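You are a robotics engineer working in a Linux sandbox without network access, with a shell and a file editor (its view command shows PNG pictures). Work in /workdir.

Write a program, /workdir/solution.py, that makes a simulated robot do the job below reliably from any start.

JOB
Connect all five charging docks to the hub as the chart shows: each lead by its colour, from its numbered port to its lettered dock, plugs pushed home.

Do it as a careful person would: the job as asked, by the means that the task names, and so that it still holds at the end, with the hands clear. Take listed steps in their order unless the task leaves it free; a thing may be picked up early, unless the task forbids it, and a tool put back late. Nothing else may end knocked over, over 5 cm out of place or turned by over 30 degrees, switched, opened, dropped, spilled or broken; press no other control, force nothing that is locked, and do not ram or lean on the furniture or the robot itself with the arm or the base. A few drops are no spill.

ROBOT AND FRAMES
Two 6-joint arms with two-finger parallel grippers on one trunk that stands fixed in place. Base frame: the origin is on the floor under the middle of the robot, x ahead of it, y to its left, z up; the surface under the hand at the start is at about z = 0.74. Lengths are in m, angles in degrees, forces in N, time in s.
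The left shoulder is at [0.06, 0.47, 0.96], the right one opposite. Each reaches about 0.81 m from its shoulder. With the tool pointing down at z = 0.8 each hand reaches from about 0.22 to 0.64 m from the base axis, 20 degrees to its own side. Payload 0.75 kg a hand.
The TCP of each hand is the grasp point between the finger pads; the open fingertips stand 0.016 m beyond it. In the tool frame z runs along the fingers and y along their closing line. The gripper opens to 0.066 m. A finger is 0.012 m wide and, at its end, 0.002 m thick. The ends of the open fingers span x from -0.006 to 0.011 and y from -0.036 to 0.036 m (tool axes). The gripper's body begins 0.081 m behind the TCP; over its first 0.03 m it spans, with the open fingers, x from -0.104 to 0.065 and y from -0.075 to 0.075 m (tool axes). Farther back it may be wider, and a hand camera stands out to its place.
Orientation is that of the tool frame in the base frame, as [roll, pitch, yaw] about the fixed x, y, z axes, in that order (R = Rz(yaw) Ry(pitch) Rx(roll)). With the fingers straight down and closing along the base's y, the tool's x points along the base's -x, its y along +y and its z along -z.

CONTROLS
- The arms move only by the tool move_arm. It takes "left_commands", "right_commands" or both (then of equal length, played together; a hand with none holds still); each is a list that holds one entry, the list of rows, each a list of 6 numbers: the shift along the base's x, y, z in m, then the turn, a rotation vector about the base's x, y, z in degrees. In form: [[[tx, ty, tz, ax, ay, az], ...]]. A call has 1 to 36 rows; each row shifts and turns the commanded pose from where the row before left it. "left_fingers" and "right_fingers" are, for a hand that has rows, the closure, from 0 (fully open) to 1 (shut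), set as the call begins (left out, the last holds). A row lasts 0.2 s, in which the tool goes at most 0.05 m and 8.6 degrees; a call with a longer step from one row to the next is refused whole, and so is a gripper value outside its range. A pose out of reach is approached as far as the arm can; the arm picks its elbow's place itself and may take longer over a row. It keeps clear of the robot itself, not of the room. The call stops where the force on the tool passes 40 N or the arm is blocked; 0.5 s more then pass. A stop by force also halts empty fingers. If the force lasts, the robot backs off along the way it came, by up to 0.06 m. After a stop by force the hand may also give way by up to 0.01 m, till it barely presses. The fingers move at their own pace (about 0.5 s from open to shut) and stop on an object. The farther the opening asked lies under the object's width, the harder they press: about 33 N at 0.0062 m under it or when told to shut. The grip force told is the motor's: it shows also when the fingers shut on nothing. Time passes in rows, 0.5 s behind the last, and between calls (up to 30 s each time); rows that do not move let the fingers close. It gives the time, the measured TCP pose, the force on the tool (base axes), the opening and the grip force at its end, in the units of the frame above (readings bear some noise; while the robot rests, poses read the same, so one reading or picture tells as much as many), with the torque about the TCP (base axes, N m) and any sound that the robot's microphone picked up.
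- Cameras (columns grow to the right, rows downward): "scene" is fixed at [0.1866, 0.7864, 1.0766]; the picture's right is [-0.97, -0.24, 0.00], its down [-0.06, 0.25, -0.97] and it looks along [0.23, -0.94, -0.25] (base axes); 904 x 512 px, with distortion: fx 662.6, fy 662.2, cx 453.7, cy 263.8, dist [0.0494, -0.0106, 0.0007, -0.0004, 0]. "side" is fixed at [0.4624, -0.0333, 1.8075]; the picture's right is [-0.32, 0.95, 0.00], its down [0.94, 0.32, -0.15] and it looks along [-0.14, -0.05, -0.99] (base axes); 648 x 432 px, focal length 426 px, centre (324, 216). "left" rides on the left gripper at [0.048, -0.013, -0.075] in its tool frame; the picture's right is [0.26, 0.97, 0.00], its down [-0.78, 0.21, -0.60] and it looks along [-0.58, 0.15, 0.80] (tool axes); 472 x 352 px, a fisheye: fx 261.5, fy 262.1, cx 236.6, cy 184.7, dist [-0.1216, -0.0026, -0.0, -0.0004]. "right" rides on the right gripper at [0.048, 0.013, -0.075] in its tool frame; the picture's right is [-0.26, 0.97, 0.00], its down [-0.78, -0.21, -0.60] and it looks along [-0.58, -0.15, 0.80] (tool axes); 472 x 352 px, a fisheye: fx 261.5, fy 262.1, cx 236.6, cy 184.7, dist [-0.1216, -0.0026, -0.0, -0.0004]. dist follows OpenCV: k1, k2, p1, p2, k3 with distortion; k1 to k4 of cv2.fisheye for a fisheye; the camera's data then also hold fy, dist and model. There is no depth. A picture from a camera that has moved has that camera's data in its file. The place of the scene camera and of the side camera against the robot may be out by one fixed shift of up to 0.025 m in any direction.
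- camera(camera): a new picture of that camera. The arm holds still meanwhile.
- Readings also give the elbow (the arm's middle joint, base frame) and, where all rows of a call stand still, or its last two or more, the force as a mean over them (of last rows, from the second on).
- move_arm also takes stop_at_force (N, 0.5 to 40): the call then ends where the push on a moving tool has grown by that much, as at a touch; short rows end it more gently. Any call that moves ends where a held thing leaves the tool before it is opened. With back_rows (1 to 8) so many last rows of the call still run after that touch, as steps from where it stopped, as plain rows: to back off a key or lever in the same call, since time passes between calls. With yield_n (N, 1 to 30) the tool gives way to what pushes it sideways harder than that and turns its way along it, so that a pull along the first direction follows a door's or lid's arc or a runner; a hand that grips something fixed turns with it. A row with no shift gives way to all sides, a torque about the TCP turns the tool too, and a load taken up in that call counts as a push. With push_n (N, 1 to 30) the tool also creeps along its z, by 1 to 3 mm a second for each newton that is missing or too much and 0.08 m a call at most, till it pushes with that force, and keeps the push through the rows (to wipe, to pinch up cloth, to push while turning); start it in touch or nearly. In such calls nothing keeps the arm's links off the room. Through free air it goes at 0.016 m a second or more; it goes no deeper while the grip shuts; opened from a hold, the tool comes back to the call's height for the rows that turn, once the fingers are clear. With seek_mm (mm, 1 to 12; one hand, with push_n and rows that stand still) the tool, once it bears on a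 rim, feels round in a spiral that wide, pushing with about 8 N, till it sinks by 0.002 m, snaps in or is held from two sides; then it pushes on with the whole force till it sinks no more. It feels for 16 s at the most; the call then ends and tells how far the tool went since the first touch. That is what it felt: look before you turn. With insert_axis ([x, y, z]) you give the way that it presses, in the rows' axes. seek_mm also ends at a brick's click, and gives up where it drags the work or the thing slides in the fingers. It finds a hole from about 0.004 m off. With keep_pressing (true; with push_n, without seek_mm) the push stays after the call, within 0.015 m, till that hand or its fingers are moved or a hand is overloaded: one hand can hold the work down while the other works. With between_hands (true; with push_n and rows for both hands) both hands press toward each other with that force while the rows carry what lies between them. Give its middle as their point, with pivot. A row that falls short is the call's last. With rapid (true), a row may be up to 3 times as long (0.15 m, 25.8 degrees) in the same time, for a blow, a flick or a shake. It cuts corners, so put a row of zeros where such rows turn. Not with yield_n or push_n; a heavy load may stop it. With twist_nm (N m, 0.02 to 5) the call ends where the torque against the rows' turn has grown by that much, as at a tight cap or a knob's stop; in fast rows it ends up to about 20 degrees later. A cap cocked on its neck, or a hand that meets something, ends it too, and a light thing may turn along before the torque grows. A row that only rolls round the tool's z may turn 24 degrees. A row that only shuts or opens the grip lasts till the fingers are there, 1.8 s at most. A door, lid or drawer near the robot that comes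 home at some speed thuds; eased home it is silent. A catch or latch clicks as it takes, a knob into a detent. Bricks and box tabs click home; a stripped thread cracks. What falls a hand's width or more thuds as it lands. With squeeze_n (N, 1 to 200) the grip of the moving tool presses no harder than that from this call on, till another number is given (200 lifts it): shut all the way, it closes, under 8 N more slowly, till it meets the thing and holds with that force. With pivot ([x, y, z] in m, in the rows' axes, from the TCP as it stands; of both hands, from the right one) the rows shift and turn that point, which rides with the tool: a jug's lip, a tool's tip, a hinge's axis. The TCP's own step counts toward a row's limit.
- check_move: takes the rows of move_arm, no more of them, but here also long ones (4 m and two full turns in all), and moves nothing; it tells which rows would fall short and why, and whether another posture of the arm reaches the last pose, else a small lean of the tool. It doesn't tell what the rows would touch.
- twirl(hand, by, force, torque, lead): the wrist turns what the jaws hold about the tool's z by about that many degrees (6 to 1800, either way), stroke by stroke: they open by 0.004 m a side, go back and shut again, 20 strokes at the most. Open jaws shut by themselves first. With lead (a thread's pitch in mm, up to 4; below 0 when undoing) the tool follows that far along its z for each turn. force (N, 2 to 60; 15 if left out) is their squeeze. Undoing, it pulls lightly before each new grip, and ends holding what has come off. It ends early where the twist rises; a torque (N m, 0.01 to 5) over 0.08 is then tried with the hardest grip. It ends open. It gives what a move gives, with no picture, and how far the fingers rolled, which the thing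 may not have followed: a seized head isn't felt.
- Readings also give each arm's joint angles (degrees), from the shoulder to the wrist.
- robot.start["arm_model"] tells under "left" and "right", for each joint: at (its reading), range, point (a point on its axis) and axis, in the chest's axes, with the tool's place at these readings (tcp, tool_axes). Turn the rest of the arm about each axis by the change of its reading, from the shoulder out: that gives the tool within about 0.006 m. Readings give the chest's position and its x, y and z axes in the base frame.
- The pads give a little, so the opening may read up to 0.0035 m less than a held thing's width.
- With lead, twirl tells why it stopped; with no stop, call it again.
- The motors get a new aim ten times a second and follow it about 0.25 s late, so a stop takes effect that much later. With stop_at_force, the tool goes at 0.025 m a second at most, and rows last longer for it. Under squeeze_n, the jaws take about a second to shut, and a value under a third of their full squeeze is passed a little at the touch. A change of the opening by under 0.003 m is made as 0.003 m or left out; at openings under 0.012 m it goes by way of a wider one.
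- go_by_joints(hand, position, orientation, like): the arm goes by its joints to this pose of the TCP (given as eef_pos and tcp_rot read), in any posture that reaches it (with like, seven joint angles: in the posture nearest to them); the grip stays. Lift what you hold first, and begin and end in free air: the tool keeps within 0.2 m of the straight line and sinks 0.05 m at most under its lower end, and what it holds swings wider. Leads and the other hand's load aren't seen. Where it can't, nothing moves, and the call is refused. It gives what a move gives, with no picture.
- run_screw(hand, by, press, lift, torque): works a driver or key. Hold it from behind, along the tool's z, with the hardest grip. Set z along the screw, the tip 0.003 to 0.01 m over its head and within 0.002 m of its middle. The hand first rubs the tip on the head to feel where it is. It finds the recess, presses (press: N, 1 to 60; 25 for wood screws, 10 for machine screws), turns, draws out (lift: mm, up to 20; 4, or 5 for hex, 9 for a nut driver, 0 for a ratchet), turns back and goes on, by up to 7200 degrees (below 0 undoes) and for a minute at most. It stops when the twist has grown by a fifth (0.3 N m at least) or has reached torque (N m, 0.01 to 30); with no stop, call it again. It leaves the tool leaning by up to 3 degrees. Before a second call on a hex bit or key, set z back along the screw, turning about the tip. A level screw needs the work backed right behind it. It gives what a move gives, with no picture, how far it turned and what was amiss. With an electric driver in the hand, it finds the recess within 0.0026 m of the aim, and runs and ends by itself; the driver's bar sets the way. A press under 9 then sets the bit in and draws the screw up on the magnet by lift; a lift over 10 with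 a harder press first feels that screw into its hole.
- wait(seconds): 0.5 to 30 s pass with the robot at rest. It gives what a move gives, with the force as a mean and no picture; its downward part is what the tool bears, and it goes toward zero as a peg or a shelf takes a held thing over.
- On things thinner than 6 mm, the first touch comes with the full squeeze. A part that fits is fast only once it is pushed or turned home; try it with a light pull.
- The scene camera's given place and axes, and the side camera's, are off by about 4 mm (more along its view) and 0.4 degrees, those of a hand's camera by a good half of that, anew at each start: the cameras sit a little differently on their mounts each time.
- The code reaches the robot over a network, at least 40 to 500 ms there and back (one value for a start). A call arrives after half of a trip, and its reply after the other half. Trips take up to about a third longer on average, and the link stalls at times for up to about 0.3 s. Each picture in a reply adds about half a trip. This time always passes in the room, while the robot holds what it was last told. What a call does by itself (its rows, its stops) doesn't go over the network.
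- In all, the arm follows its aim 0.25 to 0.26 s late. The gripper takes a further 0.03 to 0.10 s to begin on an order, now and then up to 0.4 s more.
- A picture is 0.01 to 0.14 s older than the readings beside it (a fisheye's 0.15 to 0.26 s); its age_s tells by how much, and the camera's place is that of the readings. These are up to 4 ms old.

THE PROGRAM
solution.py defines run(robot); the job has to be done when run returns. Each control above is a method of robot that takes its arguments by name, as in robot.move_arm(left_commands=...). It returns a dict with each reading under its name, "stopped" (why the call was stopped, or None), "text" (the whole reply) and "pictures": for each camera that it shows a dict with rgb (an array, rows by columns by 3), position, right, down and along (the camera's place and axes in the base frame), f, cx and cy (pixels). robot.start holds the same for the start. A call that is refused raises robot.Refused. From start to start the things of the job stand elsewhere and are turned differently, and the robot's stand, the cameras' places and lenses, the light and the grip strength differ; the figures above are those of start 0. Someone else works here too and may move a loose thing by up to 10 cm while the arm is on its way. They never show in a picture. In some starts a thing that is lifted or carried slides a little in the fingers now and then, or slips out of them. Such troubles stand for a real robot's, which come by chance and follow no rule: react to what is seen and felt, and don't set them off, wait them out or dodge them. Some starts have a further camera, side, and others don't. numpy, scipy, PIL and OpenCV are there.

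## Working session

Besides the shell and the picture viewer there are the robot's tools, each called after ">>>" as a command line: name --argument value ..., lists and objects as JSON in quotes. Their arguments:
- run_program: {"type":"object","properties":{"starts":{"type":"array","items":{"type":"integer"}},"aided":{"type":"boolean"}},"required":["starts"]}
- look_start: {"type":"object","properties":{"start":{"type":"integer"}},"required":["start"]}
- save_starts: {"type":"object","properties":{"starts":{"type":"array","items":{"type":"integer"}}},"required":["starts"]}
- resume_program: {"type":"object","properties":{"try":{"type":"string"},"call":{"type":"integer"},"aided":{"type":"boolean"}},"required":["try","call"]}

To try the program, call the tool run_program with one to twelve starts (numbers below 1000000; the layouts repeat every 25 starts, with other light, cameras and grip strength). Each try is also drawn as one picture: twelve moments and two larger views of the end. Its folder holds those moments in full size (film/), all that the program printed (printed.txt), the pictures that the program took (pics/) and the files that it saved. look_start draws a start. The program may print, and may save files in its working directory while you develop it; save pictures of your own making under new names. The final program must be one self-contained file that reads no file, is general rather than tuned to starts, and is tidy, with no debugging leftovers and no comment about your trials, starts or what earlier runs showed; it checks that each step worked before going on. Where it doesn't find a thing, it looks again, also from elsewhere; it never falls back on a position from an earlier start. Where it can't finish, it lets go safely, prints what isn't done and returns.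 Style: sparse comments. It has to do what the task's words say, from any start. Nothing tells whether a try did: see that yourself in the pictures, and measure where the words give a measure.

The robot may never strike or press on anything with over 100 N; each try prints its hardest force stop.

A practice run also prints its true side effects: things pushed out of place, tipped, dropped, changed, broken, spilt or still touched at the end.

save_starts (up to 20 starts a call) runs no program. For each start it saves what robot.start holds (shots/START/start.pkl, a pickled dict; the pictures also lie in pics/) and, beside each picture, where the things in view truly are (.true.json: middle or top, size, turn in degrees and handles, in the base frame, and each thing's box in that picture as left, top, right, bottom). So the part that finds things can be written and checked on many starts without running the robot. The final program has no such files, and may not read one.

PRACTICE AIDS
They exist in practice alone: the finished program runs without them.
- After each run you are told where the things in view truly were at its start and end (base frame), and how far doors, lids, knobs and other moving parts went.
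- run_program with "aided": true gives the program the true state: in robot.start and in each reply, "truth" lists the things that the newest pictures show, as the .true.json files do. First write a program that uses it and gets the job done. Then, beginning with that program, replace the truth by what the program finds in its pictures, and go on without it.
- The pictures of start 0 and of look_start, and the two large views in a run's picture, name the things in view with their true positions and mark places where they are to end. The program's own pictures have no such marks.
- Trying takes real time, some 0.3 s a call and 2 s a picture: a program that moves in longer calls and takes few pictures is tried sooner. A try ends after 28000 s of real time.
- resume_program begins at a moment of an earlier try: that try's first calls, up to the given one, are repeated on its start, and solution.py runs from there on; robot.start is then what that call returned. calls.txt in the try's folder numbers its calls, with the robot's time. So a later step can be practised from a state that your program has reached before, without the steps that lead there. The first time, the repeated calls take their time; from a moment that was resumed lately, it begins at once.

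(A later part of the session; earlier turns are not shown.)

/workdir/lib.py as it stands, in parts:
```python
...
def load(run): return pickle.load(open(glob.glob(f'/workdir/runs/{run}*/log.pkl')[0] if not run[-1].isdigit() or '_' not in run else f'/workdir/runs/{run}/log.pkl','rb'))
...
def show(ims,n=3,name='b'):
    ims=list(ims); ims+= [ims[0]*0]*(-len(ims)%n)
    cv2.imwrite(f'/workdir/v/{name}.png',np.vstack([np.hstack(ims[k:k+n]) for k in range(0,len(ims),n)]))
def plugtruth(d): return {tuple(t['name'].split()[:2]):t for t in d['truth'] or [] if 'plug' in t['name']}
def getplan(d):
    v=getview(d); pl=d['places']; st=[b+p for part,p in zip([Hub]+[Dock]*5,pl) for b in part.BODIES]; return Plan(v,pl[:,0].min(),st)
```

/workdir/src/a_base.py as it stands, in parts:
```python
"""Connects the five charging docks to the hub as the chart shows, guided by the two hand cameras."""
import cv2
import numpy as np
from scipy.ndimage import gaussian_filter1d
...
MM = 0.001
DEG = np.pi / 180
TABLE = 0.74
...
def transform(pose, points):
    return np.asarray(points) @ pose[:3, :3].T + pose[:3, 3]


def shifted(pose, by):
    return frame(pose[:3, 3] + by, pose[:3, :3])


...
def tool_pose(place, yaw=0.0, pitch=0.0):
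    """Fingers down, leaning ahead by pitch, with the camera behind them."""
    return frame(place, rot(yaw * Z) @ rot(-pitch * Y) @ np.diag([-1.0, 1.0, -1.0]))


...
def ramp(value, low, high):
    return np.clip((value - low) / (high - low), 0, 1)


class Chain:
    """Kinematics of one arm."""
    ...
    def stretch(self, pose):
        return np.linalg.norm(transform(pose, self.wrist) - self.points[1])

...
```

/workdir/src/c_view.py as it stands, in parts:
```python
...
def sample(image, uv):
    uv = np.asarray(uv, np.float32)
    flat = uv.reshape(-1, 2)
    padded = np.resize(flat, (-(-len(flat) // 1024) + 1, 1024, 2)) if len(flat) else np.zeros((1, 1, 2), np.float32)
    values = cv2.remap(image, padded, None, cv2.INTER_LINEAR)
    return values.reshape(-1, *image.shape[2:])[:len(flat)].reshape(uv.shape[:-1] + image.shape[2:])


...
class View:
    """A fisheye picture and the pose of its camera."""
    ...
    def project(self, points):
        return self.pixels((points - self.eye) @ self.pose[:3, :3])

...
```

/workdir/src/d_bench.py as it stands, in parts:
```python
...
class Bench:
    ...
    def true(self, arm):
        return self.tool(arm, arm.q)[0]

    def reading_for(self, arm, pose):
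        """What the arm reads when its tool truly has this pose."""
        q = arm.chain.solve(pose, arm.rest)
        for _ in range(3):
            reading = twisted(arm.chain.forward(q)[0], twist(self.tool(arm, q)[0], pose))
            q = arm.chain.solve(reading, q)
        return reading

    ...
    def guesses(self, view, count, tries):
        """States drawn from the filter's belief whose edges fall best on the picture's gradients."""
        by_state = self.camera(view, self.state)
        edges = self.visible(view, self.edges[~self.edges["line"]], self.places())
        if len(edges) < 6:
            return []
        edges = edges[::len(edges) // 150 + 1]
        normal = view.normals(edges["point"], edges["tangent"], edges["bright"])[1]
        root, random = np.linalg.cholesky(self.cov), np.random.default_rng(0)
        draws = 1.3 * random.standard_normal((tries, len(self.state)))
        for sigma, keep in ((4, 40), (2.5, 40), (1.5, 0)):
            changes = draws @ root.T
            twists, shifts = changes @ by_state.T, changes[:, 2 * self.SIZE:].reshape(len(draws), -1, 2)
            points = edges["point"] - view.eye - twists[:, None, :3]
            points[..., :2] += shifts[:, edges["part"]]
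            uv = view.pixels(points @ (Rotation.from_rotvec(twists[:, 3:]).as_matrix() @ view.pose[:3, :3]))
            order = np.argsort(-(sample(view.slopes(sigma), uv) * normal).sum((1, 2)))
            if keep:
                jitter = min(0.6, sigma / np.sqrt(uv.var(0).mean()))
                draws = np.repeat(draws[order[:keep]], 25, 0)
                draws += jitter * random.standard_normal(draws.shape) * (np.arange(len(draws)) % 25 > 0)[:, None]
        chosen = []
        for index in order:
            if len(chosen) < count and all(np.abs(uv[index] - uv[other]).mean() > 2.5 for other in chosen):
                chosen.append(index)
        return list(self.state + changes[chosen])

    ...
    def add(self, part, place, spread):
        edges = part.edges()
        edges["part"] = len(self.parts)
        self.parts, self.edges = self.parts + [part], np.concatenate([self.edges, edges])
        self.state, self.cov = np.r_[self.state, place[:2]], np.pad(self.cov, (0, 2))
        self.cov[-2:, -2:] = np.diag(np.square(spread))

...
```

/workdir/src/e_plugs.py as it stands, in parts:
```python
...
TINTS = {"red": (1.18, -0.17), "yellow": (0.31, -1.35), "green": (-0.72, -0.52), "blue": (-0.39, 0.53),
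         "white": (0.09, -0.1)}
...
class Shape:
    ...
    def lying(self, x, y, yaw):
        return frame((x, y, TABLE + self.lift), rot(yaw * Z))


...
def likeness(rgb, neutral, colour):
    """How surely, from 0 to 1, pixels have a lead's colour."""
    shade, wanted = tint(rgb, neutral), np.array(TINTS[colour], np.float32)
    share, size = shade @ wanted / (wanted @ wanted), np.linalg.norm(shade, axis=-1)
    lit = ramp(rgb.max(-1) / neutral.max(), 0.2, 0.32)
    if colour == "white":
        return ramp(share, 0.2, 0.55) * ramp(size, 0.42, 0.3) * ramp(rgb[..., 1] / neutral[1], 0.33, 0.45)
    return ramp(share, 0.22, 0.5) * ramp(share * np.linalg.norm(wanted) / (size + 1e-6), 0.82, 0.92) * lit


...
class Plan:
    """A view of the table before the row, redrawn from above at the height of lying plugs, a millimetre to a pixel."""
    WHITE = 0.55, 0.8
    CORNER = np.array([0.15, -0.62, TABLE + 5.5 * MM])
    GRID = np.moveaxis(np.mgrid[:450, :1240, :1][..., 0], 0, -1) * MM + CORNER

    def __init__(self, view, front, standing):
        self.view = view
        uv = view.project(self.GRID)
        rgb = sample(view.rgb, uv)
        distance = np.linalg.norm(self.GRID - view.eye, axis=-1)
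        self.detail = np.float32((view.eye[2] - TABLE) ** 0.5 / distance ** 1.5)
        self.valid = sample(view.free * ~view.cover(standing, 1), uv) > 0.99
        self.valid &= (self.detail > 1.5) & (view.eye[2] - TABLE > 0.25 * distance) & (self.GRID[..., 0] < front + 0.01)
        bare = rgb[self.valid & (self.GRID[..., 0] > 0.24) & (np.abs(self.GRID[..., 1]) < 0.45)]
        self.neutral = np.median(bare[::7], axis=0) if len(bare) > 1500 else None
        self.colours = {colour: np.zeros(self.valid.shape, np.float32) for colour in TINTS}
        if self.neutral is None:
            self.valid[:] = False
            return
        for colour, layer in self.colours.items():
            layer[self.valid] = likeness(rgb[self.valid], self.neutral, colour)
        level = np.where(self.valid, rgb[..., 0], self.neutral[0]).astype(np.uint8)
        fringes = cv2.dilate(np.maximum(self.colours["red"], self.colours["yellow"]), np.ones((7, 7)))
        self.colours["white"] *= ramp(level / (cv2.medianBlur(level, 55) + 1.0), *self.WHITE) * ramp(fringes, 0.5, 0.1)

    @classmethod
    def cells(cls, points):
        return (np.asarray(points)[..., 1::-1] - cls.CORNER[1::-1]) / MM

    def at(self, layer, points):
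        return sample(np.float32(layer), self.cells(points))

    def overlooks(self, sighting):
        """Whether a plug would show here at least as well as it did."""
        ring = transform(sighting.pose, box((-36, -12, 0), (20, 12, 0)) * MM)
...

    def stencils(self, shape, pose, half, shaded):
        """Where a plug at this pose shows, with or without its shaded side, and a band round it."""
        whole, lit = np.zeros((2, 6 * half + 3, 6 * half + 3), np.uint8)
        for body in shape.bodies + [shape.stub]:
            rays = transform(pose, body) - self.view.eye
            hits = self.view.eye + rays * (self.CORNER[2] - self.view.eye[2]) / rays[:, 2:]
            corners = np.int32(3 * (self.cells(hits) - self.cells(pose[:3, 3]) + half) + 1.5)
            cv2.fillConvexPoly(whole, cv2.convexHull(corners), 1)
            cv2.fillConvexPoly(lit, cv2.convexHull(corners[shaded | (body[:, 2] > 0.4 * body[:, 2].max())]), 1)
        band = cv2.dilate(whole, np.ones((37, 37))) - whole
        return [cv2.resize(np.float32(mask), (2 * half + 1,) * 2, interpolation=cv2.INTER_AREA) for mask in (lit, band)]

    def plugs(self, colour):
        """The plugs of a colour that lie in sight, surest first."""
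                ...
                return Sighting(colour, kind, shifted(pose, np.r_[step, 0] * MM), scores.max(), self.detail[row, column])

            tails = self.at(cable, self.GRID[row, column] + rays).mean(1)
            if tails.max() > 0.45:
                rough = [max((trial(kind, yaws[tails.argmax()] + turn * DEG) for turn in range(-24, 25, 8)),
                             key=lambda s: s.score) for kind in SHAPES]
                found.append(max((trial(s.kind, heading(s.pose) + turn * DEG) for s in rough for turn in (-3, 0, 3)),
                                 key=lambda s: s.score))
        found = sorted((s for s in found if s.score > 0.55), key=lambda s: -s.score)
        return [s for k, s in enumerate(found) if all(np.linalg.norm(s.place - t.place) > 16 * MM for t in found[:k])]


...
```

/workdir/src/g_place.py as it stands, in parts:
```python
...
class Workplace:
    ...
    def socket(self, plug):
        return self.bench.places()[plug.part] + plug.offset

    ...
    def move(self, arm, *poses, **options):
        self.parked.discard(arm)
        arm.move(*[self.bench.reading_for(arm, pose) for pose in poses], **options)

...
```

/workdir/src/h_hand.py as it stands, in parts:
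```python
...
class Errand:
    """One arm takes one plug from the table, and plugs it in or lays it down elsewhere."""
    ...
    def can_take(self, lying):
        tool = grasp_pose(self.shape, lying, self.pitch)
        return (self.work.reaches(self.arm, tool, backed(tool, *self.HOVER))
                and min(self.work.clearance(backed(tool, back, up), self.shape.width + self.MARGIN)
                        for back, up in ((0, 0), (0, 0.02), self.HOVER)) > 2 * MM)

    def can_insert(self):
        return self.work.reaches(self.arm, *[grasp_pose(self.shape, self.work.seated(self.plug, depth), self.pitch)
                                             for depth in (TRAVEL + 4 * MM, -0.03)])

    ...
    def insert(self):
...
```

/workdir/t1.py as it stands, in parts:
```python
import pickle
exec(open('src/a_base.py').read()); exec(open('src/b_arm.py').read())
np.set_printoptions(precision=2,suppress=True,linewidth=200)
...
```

```bash
cd /workdir; python3 - <<'E'
import pickle,json
V=pickle.load(open('views011.pkl','rb')); print({k:len(v) for k,v in V.items()}, V[3][0].keys())
print(json.load(open('shots/3/pics/000_side.true.json'))['things'][1])
E
```

```text
{3: 18, 9: 18, 12: 18, 17: 18, 20: 18, 7: 18} dict_keys(['i', 'pic', 'pose', 'free', 'truth', 'off', 'places', 'tracked'])
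{'name': 'red flat plug', 'centre': [0.384, 0.104, 0.745], 'size': [0.017, 0.01, 0.047], 'yaw': -106.0, 'tilt': 90, 'foot_top_z': [0.74, 0.75], 'box': [382, 173, 397, 190]}
```

```bash
cd /workdir; cat > t6.py <<'E'
exec(open('/workdir/lib.py').read())
Plan.WHITE=eval(sys.argv[1])
def views():
    for s,L in pickle.load(open('views011.pkl','rb')).items():
        for d in L:
            if not d['tracked']: continue
            v=View(d['pic'],d['pose']); v.free=d['free'].astype(np.float32); pl=d['places']
            yield f's{s}',d['i'],d,Plan(v,pl[:,0].min(),[b+p for part,p in zip([Hub]+[Dock]*5,pl) for b in part.BODIES])
    for run in ('012_start12','012_start3'):
        for i,d in enumerate(load(run)['views']):
            if d['width']>0.02 and len(d['places']) and d['pose'][2,2]<-0.5 and (i<12 or i%2): yield run[9:],i,d,getplan(d)
rows=[]; false=[]
for run,i,d,pl in views():
        T=plugtruth(d)
        if pl.neutral is None or not T: continue
        F=pl.plugs('white'); used=set()
        for (c,k),t in T.items():
            if c!='white': continue
            P=SHAPES[k].lying(*t['centre'][:2],(t['yaw']+90)*DEG)
            ring=transform(P,box((-30,-10,0),(16,10,0))*MM)
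            m=[s for s in F if np.linalg.norm((s.place-P[:3,3])[:2])<0.022]
            used|={id(s) for s in m}
            if pl.at(pl.valid,ring).min()>0.99 and t['centre'][2]<0.755:
                det=float(pl.at(pl.detail,P[:3,3]))
                rows.append((det,m[0].score if m else 0,m[0].kind==k if m else 0,run,i,k))
        false+=[(round(float(s.score),2),round(float(s.detail),1),run,i) for s in F if id(s) not in used]
R=np.array([r[:3] for r in rows],float)
for lo,hi in ((1.5,2.2),(2.2,3),(3,4),(4,99)):
    m=(R[:,0]>=lo)&(R[:,0]<hi)
    if m.any(): print(lo,hi,m.sum(),'found',(R[m,1]>0).sum(),'kind',int(R[m,2].sum()),'score pct',np.percentile(R[m,1][R[m,1]>0],[5,25,50]).round(2).tolist())
print('missed',[(round(r[0],1),r[3],r[4],r[5][0]) for r in rows if r[1]==0 and r[0]>2.2][:20])
print('false',len(false),sorted(false)[::-1][:12])
E
(python3 t6.py "0.55,0.8" > /tmp/a.txt 2>&1 &  python3 t6.py "0.75,0.95"  > /tmp/b.txt 2>&1; wait); python3 t6.py "0.88,1.08"  > /tmp/c.txt 2>&1; cat /tmp/a.txt /tmp/b.txt /tmp/c.txt | cut -c1-500
```

```text
1.5 2.2 22 found 19 kind 15 score pct [0.62, 0.71, 0.74]
2.2 3 39 found 37 kind 31 score pct [0.7, 0.77, 0.79]
3 4 7 found 7 kind 7 score pct [0.78, 0.78, 0.79]
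4 99 23 found 22 kind 21 score pct [0.65, 0.73, 0.8]
missed [(2.8, 's20', 12, 'r'), (2.7, 's20', 13, 'r'), (4.2, '12', 67, 'f')]
false 79 [(0.67, 1.6, 's20', 11), (0.66, 1.8, 's20', 2), (0.65, 1.6, 's20', 2), (0.63, 2.4, '12', 115), (0.63, 2.2, 's12', 1), (0.63, 1.8, 's12', 3), (0.63, 1.6, 's17', 11), (0.63, 1.6, '12', 229), (0.62, 3.2, '12', 217), (0.62, 2.7, '12', 221), (0.62, 2.7, '12', 201), (0.62, 1.6, '12', 209)]
1.5 2.2 22 found 19 kind 17 score pct [0.66, 0.72, 0.75]
2.2 3 39 found 37 kind 35 score pct [0.72, 0.79, 0.81]
3 4 7 found 7 kind 7 score pct [0.8, 0.81, 0.83]
4 99 23 found 21 kind 21 score pct [0.68, 0.74, 0.81]
missed [(2.8, 's20', 12, 'r'), (2.7, 's20', 13, 'r'), (4.0, '12', 51, 'f'), (4.2, '12', 67, 'f')]
false 42 [(0.63, 2.2, 's12', 1), (0.62, 1.8, 's20', 2), (0.61, 2.7, '12', 221), (0.61, 2.7, '12', 201), (0.61, 2.6, 's7', 14), (0.61, 2.5, 's7', 14), (0.61, 2.1, 's17', 1), (0.6, 4.0, 's7', 14), (0.6, 3.4, 's17', 14), (0.6, 2.3, 's17', 13), (0.6, 1.6, 's20', 2), (0.6, 1.5, 's7', 4)]
1.5 2.2 22 found 19 kind 16 score pct [0.7, 0.77, 0.8]
2.2 3 39 found 39 kind 37 score pct [0.72, 0.81, 0.84]
3 4 7 found 7 kind 7 score pct [0.79, 0.83, 0.87]
4 99 23 found 20 kind 19 score pct [0.65, 0.73, 0.82]
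missed [(4.0, '12', 51, 'f'), (4.2, '12', 67, 'f'), (5.1, '3', 15, 'r')]
false 17 [(0.64, 2.2, 's12', 1), (0.62, 2.6, 's7', 14), (0.62, 2.3, 's12', 1), (0.61, 2.5, 's7', 14), (0.6, 1.5, 's17', 4), (0.58, 1.5, 's7', 4), (0.57, 4.4, 's7', 14), (0.57, 4.0, 's7', 14), (0.57, 3.5, 's17', 14), (0.57, 3.4, 's17', 14), (0.57, 2.5, '12', 107), (0.57, 2.2, 's17', 1)]
```

```bash
cd /workdir; python3 - <<'E'
p='src/e_plugs.py'; s=open(p).read()
s=s.replace('''        self.colours["white"] *= ramp(level / (cv2.medianBlur(level, 55) + 1.0), *self.WHITE) * ramp(fringes, 0.5, 0.1)
''','''        lighter = level / (cv2.medianBlur(level, 55) + 1.0) + 0.3 * ramp(self.detail, 3, 4.2)
        self.colours["white"] *= ramp(lighter, 0.88, 1.08) * ramp(fringes, 0.5, 0.1)
''').replace('''    WHITE = 0.55, 0.8
''','')
open(p,'w').write(s)
E
cat > t7.py <<'E'
exec(open('/workdir/lib.py').read())
ims=[]
for run in ('012_start12','012_start3'):
  for i,d in enumerate(load(run)['views']):
    T=plugtruth(d)
    if d['width']<0.02 or d['pose'][2,3]>0.89: continue
    for (c,k),t in T.items():
        if c!='white' or t['centre'][2]>0.755: continue
        if np.linalg.norm(np.array(t['centre'])-d['pose'][:3,3])>0.2: continue
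        P=getplan(d); p=np.array(t['centre'])
        if P.at(P.detail,p)<3.8 or P.at(P.valid,p)<1: continue
        cc,r=Plan.cells(p).astype(int); sl=np.s_[r-45:r+35,cc-35:cc+35]; v=P.view
        a=sample(v.rgb,v.project(Plan.GRID[sl]))[...,::-1]; w=P.colours['white'][sl]*255; b=np.dstack([w,w,P.valid[sl]*100+w*0.6])
        im=cv2.resize(np.hstack([a,b]).astype(np.uint8),None,fx=2,fy=2,interpolation=cv2.INTER_NEAREST)
        m=[s for s in P.plugs('white') if np.linalg.norm((s.place-p)[:2])<0.022]
        cv2.putText(im,f"{run[9:]}/{i}{k[0]} "+(f"{m[0].kind[0]} {m[0].score:.2f}" if m else 'none'),(2,12),0,0.45,(0,255,255),1); ims.append(im)
print(len(ims)); show(ims[:25],5)
E
python3 t7.py
```

```text
30
```

View /workdir/v/b.png

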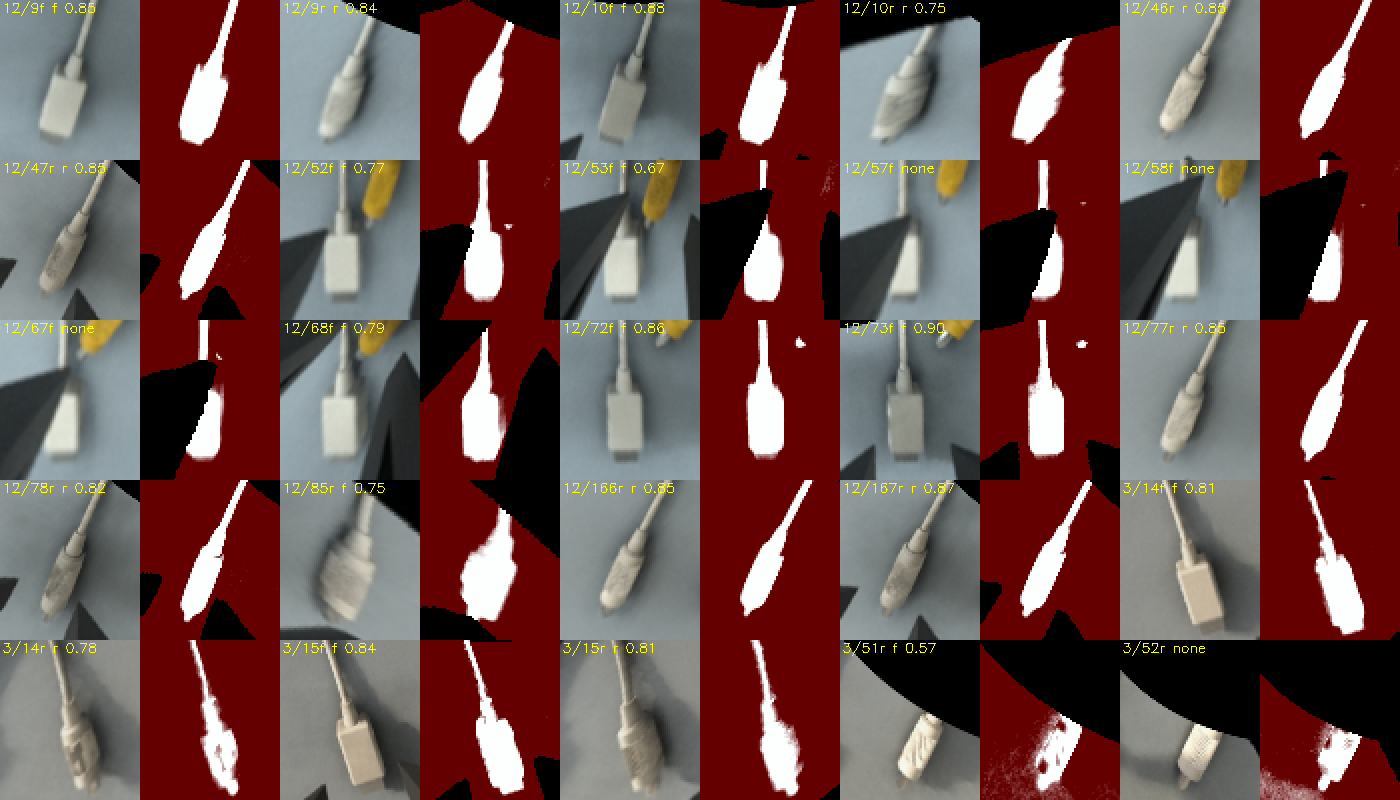

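```bash
cd /workdir; python3 t6.py 0 > /tmp/a.txt 2>&1 ; cp src/e_plugs.py /tmp/e_old.py; python3 - <<'E'
p='src/e_plugs.py'; s=open(p).read()
old=s[s.index("        for colour, layer in self.colours.items():\n            layer[self.valid]"):s.index("    @classmethod\n    def cells")]
new='''        around = np.float32(cv2.medianBlur(np.where(self.valid[..., None], rgb, self.neutral).astype(np.uint8), 61))
        for colour, layer in self.colours.items():
            layer[self.valid] = likeness(rgb[self.valid], around[self.valid] if colour == "white" else self.neutral, colour)
        fringes = cv2.dilate(np.maximum(self.colours["red"], self.colours["yellow"]), np.ones((7, 7)))
        lighter = rgb[..., 0] / (around[..., 0] + 1) + 0.3 * ramp(self.detail, 3, 4.2)
        self.colours["white"] *= ramp(lighter, 0.88, 1.08) * ramp(fringes, 0.5, 0.1)

'''
s=s.replace(old,new).replace("lit = ramp(rgb.max(-1) / neutral.max(), 0.2, 0.32)","lit = ramp(rgb.max(-1) / neutral.max(-1), 0.2, 0.32)").replace("ramp(rgb[..., 1] / neutral[1], 0.33, 0.45)","ramp(rgb[..., 1] / neutral[..., 1], 0.33, 0.45)")
open(p,'w').write(s)
E
python3 t6.py 0 > /tmp/b.txt 2>&1; cat /tmp/a.txt /tmp/b.txt | cut -c1-400
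```

```text
1.5 2.2 22 found 19 kind 16 score pct [0.7, 0.77, 0.8]
2.2 3 39 found 39 kind 37 score pct [0.72, 0.8, 0.84]
3 4 7 found 7 kind 7 score pct [0.79, 0.82, 0.84]
4 99 23 found 22 kind 21 score pct [0.65, 0.73, 0.8]
missed [(4.2, '12', 67, 'f')]
false 16 [(0.64, 2.2, 's12', 1), (0.62, 2.6, 's7', 14), (0.62, 2.3, 's12', 1), (0.61, 2.5, 's7', 14), (0.6, 4.0, 's7', 14), (0.6, 3.4, 's17', 14), (0.6, 1.5, 's17', 4), (0.59, 4.4, 's7', 14), (0.58, 1.5, 's7', 4), (0.57, 3.2, '12', 217), (0.57, 2.5, '12', 107), (0.57, 2.2, 's17', 1)]
1.5 2.2 22 found 19 kind 16 score pct [0.73, 0.77, 0.8]
2.2 3 39 found 39 kind 36 score pct [0.71, 0.8, 0.84]
3 4 7 found 7 kind 7 score pct [0.79, 0.81, 0.84]
4 99 23 found 22 kind 21 score pct [0.65, 0.73, 0.8]
missed [(4.2, '12', 67, 'f')]
false 29 [(0.63, 2.3, 's12', 1), (0.62, 2.6, 's7', 14), (0.61, 4.0, 's7', 14), (0.61, 2.5, 's7', 14), (0.61, 2.2, 's12', 1), (0.6, 1.5, 's17', 4), (0.59, 4.3, 's7', 14), (0.59, 3.4, 's17', 14), (0.59, 2.3, 's20', 1), (0.59, 2.2, 's7', 0), (0.59, 1.6, 's9', 4), (0.59, 1.5, 's7', 4)]
```

```bash
cd /workdir; cp /tmp/e_old.py src/e_plugs.py; cat > t8.py <<'E'
exec(open('/workdir/lib.py').read())
for run in ('012_start12','012_start3'):
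  done={}
  for i,d in enumerate(load(run)['views']):
    for t in d['truth'] or []:
        c=t['name'].split()[0]
        if t['name'].endswith(' lead') and (c,'flat') in d['home'] and (c,'round') in d['home'] and done.get(c,0)<1:
            done[c]=done.get(c,0)+1; print(run,i,c,[[int(1000*v) for v in p] for p in t['corners']],t['top_z'])
def lies_over(upper,lower):
    cells=np.argwhere(upper>0.5)[:,::-1]
    angles=np.arange(0,180,12)*DEG
    rays=np.c_[np.cos(angles),np.sin(angles)][:,None]*np.arange(3,12)[:,None]
    flanks=np.minimum(*(sample(lower,cells[:,None,None]+side*rays).max(2) for side in (1,-1)))
    return (flanks.max(1)>0.5).sum() if len(cells) else 0
for s,L in pickle.load(open('views011.pkl','rb')).items():
    C={c:np.zeros(Plan.GRID.shape[:2],np.float32) for c in TINTS}
    for d in L:
        if not d['tracked'] or d['pose'][2,2]>-0.5 or d['pose'][2,3]<0.93: continue
        v=View(d['pic'],d['pose']); v.free=d['free'].astype(np.float32); pl=d['places']
        P=Plan(v,pl[:,0].min(),[b+p for part,p in zip([Hub]+[Dock]*5,pl) for b in part.BODIES])
        clear=P.valid&(P.detail>2.2)
        for c in C: C[c][clear]=P.colours[c][clear]
    print(s,[(a,b,int(lies_over(C[a],C[b]))) for a in C for b in C if a!=b and lies_over(C[a],C[b])>0])
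    im=np.zeros(C['red'].shape+(3,))
    for c,col in dict(red=(0,0,255),yellow=(0,255,255),green=(0,200,0),blue=(255,80,0),white=(255,255,255)).items(): im=np.maximum(im,C[c][...,None]*col)
    globals().setdefault('ims',[]).append(im[::-1,::-1][60:440,170:1130].astype(np.uint8))
show(ims,2)
E
python3 t8.py
```

```text
012_start12 171 white [[488, -256, 775], [488, 23, 772], [433, -1, 754], [444, -235, 766]] 0.775
012_start3 38 yellow [[488, -176, 775], [488, 67, 774], [372, 13, 745], [420, -137, 763]] 0.775
012_start3 68 blue [[488, -41, 774], [488, 160, 773], [357, 50, 780], [368, -14, 750]] 0.789
012_start3 81 green [[488, -266, 774], [488, -7, 774], [467, -11, 772], [467, -261, 775]] 0.794
3 [('red', 'white', 1), ('blue', 'white', 1)]
9 []
12 []
17 []
20 []
7 []
```

View /workdir/v/b.png

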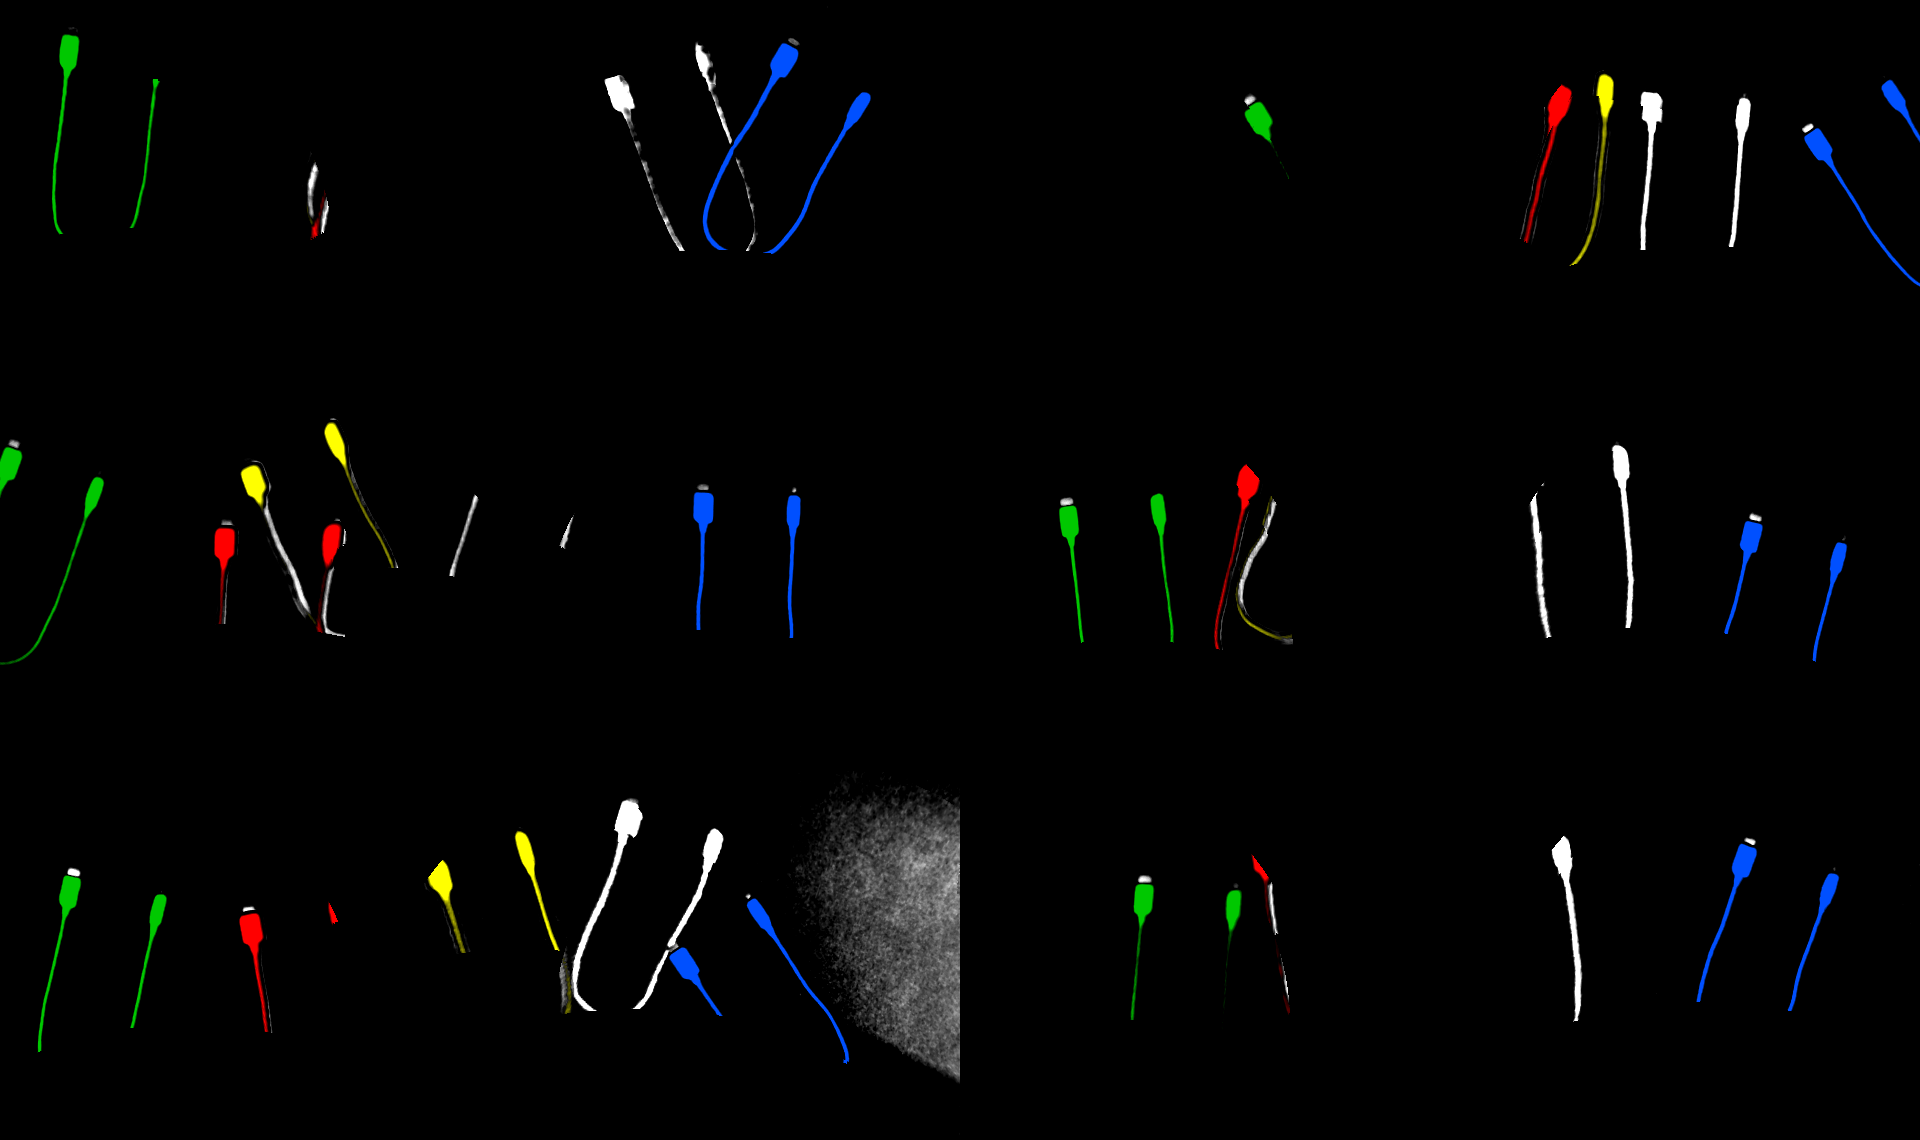

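```bash
cd /workdir; python3 - <<'E'
p='src/e_plugs.py'; s=open(p).read()
old=s[s.index("        for colour, layer in self.colours.items():\n            layer[self.valid]"):s.index("    @classmethod\n    def cells")]
new='''        around = np.float32(cv2.medianBlur(np.where(self.valid[..., None], rgb, self.neutral).astype(np.uint8), 61))
        for colour, layer in self.colours.items():
            layer[self.valid] = likeness(rgb[self.valid], around[self.valid] if colour == "white" else self.neutral, colour)
        fringes = cv2.dilate(np.maximum(self.colours["red"], self.colours["yellow"]), np.ones((7, 7)))
        lighter = rgb[..., 0] / (around[..., 0] + 1) + 0.3 * ramp(self.detail, 3, 4.2)
        self.colours["white"] *= ramp(lighter, 0.88, 1.08) * ramp(fringes, 0.5, 0.1)

'''
s=s.replace(old,new).replace("lit = ramp(rgb.max(-1) / neutral.max(), 0.2, 0.32)","lit = ramp(rgb.max(-1) / neutral.max(-1), 0.2, 0.32)").replace("ramp(rgb[..., 1] / neutral[1], 0.33, 0.45)","ramp(rgb[..., 1] / neutral[..., 1], 0.33, 0.45)")
s=s.replace('''    def stencils(self''','''    def bridges(self, upper, lower):
        """Square millimetres in which the one lead interrupts the other, and so lies on it."""
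        cells = np.argwhere(self.colours[upper] > 0.5)[:, ::-1]
        angles = np.arange(0, 180, 10) * DEG
        rays = np.c_[np.cos(angles), np.sin(angles)][:, None] * np.arange(3, 17, 1.5)[:, None]
        flanks = [sample(self.colours[lower], cells[:, None, None] + side * rays).max(2) for side in (1, -1)]
        return (np.minimum(*flanks) > 0.5).any(1).sum()

    def stencils(self''')
s=s.replace("if s.score > 0.55)","if s.score > 0.58)")
open(p,'w').write(s)
p='src/a_base.py'; s=open(p).read()
s=s.replace("import cv2\n","import math\nimport random\n\nimport cv2\n",1)
open(p,'w').write(s)
p='src/d_bench.py'; s=open(p).read()
s=s.replace("root, random = np.linalg.cholesky","root, dice = np.linalg.cholesky").replace("random.standard_normal","dice.standard_normal")
open(p,'w').write(s)
E
git mv src/i_job.py src/j_job.py 2>/dev/null || mv src/i_job.py src/j_job.py
cat > src/i_order.py <<'E'


# ---------------------------------------------------------------- the order of moves

class Strands:
    """The leads as the robot sees them: each plug heads a strand, and plugs 2k and 2k + 1 belong to lead k.

    A carried plug passes over every strand between where it was and where it goes. Two leads are knotted once
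    each has passed over the other, and a lead kinks once its ends have changed places twice the same way.
    """

    def __init__(self, places, over=(), twists=(0,) * len(TINTS)):
        self.places, self.over, self.twists = list(places), set(over), list(twists)

    def spans(self, lead, y, margin=0.0):
        first, second = self.places[2 * lead][1], self.places[2 * lead + 1][1]
        return first - margin < y < second + margin or second - margin < y < first + margin

    def overlap(self, lead, other):
        return (self.spans(lead, self.places[2 * other][1]) or self.spans(lead, self.places[2 * other + 1][1])
                or self.spans(other, self.places[2 * lead][1]))

    def carry(self, plug, target):
        """Moves a plug; gives the number of knots and kinks that this makes."""
        lead, start, end, knots, passed = plug // 2, self.places[plug][1], target[1], 0, set()
        for other, (_, y) in enumerate(self.places):
            if (start - y) * (end - y) < 0:
                if other // 2 == lead:
                    self.twists[lead] += 1 if end < start else -1
                    knots += abs(self.twists[lead]) > 1
                else:
                    knots += (other // 2, lead) in self.over
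                    passed.add(other // 2)
        self.places[plug] = target
        for other in passed:
            if self.overlap(lead, other):
                self.over.add((lead, other))
            elif not {(lead, other), (other, lead)} <= self.over and (other, lead) not in self.over:
                self.over.discard((lead, other))
        return knots


class Planner:
    """Anneals a list of moves, each a plug and a spot (x, y in mm, yaw in degrees) to lay it on or None for its socket."""
    SPAN, LENGTH = 0.31, 0.39
    IMPOSSIBLE = 25

    def __init__(self, work):
        self.work, self.dice, self.moves, self.expected = work, random.Random(0), [], 0
        self.sockets = [tuple(work.seated(plug)[:2, 3].tolist()) for plug in work.plugs]
        self.inserters = [{arm for arm in work.arms if any(Errand(work, arm, plug, pitch).can_insert() for pitch in PITCHES)}
                          for plug in work.plugs]
        middle = tool_pose((0.33, 0, TABLE), 0, PITCHES[0])
        self.reach = {arm: Chain.REACH + arm.chain.stretch(middle) - arm.chain.stretch(work.bench.reading_for(arm, middle))
                      for arm in work.arms}
        ys, front = [y for _, y in self.sockets], work.bench.front()
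        self.xs = [round((front - back) / MM) for back in (0.225, 0.195, 0.155, 0.115)]
        self.ys = range(round(min(ys) / MM) - 150, round(max(ys) / MM) + 171, 10)
        self.front, self.known_hands, self.banned = front, {}, set()

    def hands(self, spot):
        """The arms that can lay a plug on a spot, and those that can take it up again even if it has shifted."""
        if spot not in self.known_hands:
            x, y, yaw = spot
            tool = tool_pose((x * MM, y * MM, TABLE + 0.016), yaw * DEG, PITCHES[0])
            self.known_hands[spot] = [{arm for arm, reach in self.reach.items()
                                       if arm.chain.stretch(tool) < reach - spare and arm.sign * yaw < most}
                                      for spare, most in ((0.012, 100), (0.04, 80))]
        return self.known_hands[spot]

    def laying_cost(self, plug, spot, places, home, strands, stirred):
        x, y, cost = spot[0] * MM, spot[1] * MM, 0.0
        for other, (other_x, other_y) in enumerate(places):
            if other != plug and abs(other_y - y) < 0.06:
                cost += 0.5 * (abs(other_y - y) < 0.02)
                cost += 0 if home[other] else 150 * max(0, 0.06 - math.hypot(other_x - x, other_y - y))
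        for lead, litter in enumerate(self.litter):
            if lead != plug // 2:
                if lead not in stirred:
                    cost += litter[spot[0]][spot[1] + self.litter_zero]
                if x > self.front - 0.18 and (home[2 * lead] or home[2 * lead + 1]) and strands.spans(lead, y, 0.04):
                    cost += 4
        away = x - places[plug ^ 1][0], y - places[plug ^ 1][1]
        chord = math.atan2(away[1], away[0])
        bend = min(2 * math.sqrt(max(0, 1 - math.hypot(*away) / self.LENGTH)), math.pi / 2)
        strain = abs(spot[2] * DEG - chord + math.copysign(bend, chord))
        return cost + (2.5 if home[plug ^ 1] else 0.8) * strain ** 2 + 3 * abs(x - places[plug][0])

    def cost(self, moves):
        strands = Strands(self.places, self.work.over, self.work.twists)
        places, home, takers = strands.places, list(self.home), list(self.takers)
        stirred, seated, total = set(), [], 0.0
        for rank, (plug, spot) in enumerate(moves):
            lead, partner, (x, y) = plug // 2, plug ^ 1, places[plug]
            target = (spot[0] * MM, spot[1] * MM) if spot else self.sockets[plug]
            cost = 1 + abs(target[1] - y) + self.failures[plug] * (1 - rank / len(moves))
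            if (home[plug] or (plug, spot) in self.banned
                    or takers[plug].isdisjoint(self.hands(spot)[0] if spot else self.inserters[plug])):
                cost += self.IMPOSSIBLE * (2 - rank / len(moves))
            for other, clutter in enumerate(self.clutter[plug]):
                if other in stirred:
                    cost += 3 * ((other, lead) in strands.over and strands.spans(other, y, 0.02))
                elif places[plug] is self.places[plug]:
                    cost += clutter
            if x > self.front - 0.11:
                cost += sum(4 for other in seated if abs(other - y) < 0.035)
            if spot:
                cost += self.laying_cost(plug, spot, places, home, strands, stirred)
                takers[plug] = self.hands(spot)[1]
            else:
                home[plug] = True
                seated.append(target[1])
            cost += 7 * strands.carry(plug, target)
            stirred.add(lead)
            away = places[partner][0] - target[0], places[partner][1] - target[1]
            drag = math.hypot(*away) - self.SPAN
            if drag > 0 and home[partner]:
                cost += self.IMPOSSIBLE * bool(spot)
            elif drag > 0:
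                cost += (15 if spot else 40) * drag
                share = min(1, (self.SPAN + 0.03) / (self.SPAN + drag))
                places[partner] = target[0] + share * away[0], target[1] + share * away[1]
            total += cost
        return total

    def vary(self, moves):
        moves, dice = list(moves), self.dice
        index, choice = dice.randrange(len(moves)), dice.random()
        plug, spot = moves[index]
        if spot and choice < 0.2:
            del moves[index]
        elif spot and choice < 0.75:
            x, y, yaw = spot
            y = min(max(y + 10 * round(dice.gauss(0, 3)), self.ys[0]), self.ys[-1])
            yaw = min(max(yaw + 15 * round(dice.gauss(0, 1)), -90), 90)
            moves[index] = plug, (dice.choice(self.xs + [x] * 6), y, yaw)
        elif choice > 0.8:
            spot = dice.choice(self.xs), dice.choice(self.ys), dice.choice((-45, 0, 0, 45))
            moves.insert(dice.randrange(index + 1), (plug, spot))
        else:
            moves.insert(dice.randrange(len(moves)), moves.pop(index))
        return moves

    def anneal(self, moves, rounds, heat):
        best = now = self.cost(moves), moves
        for step in range(rounds):
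            trial = self.vary(now[1])
            cost = self.cost(trial)
            if cost < now[0] + (0.03 + heat * (1 - step / rounds)) * self.dice.expovariate(1):
                now = cost, trial
                best = min(best, now, key=lambda pair: pair[0])
        return best

    def take_stock(self):
        work = self.work
        self.places = [tuple(work.whereabouts(plug)[:2].tolist()) for plug in work.plugs]
        self.home, self.failures = [plug.home for plug in work.plugs], [2 * plug.failures for plug in work.plugs]
        self.takers = [{arm for arm in work.arms if plug.seen
                        and any(Errand(work, arm, plug, pitch).can_take(plug.seen.pose) for pitch in PITCHES)}
                       for plug in work.plugs]
        self.clutter = [[min(work.clutter(colour, plug.seen.pose) / 25, 8) if plug.seen and colour != plug.colour else 0
                         for colour in TINTS] for plug in work.plugs]
        self.litter_zero, first = (round(-corner / MM) for corner in Plan.CORNER[1::-1])
        self.litter = [{x: (10 * layer[x + first]).tolist() + [9] * 200 for x in self.xs}
                       for layer in (blur(cables, 14) for cables in work.cables.values())]

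    def next_move(self):
        self.take_stock()
        loose = [index for index, home in enumerate(self.home) if not home]
        plain = [(plug, None) for plug in loose]
        moves = [move for move in self.moves if move[0] in loose]
        cost, moves = self.anneal(moves + [move for move in plain if move not in moves], 150 * len(loose), 0.3)
        if cost > self.expected + 1.5:
            trials = [self.anneal(start, 1500 * len(loose), 1.3) for start in (moves, plain, plain, plain)]
            cost, moves = min(trials + [(cost, moves)], key=lambda pair: pair[0])
        self.moves, self.expected = moves, cost
        return moves[0]

    def done(self):
        self.moves, self.expected = self.moves[1:], self.expected - 1
E
python3 - <<'E'
p='/workdir/src/i_order.py'; s=open(p).read()
s=s.replace('''            if self.overlap(lead, other):
                self.over.add((lead, other))
            elif not {(lead, other), (other, lead)} <= self.over and (other, lead) not in self.over:
                self.over.discard((lead, other))
''','''            if (other, lead) in self.over or self.overlap(lead, other):
                self.over.add((lead, other))
            else:
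                self.over.discard((lead, other))
''')
open(p,'w').write(s)
E
```

```text
(no output)
```

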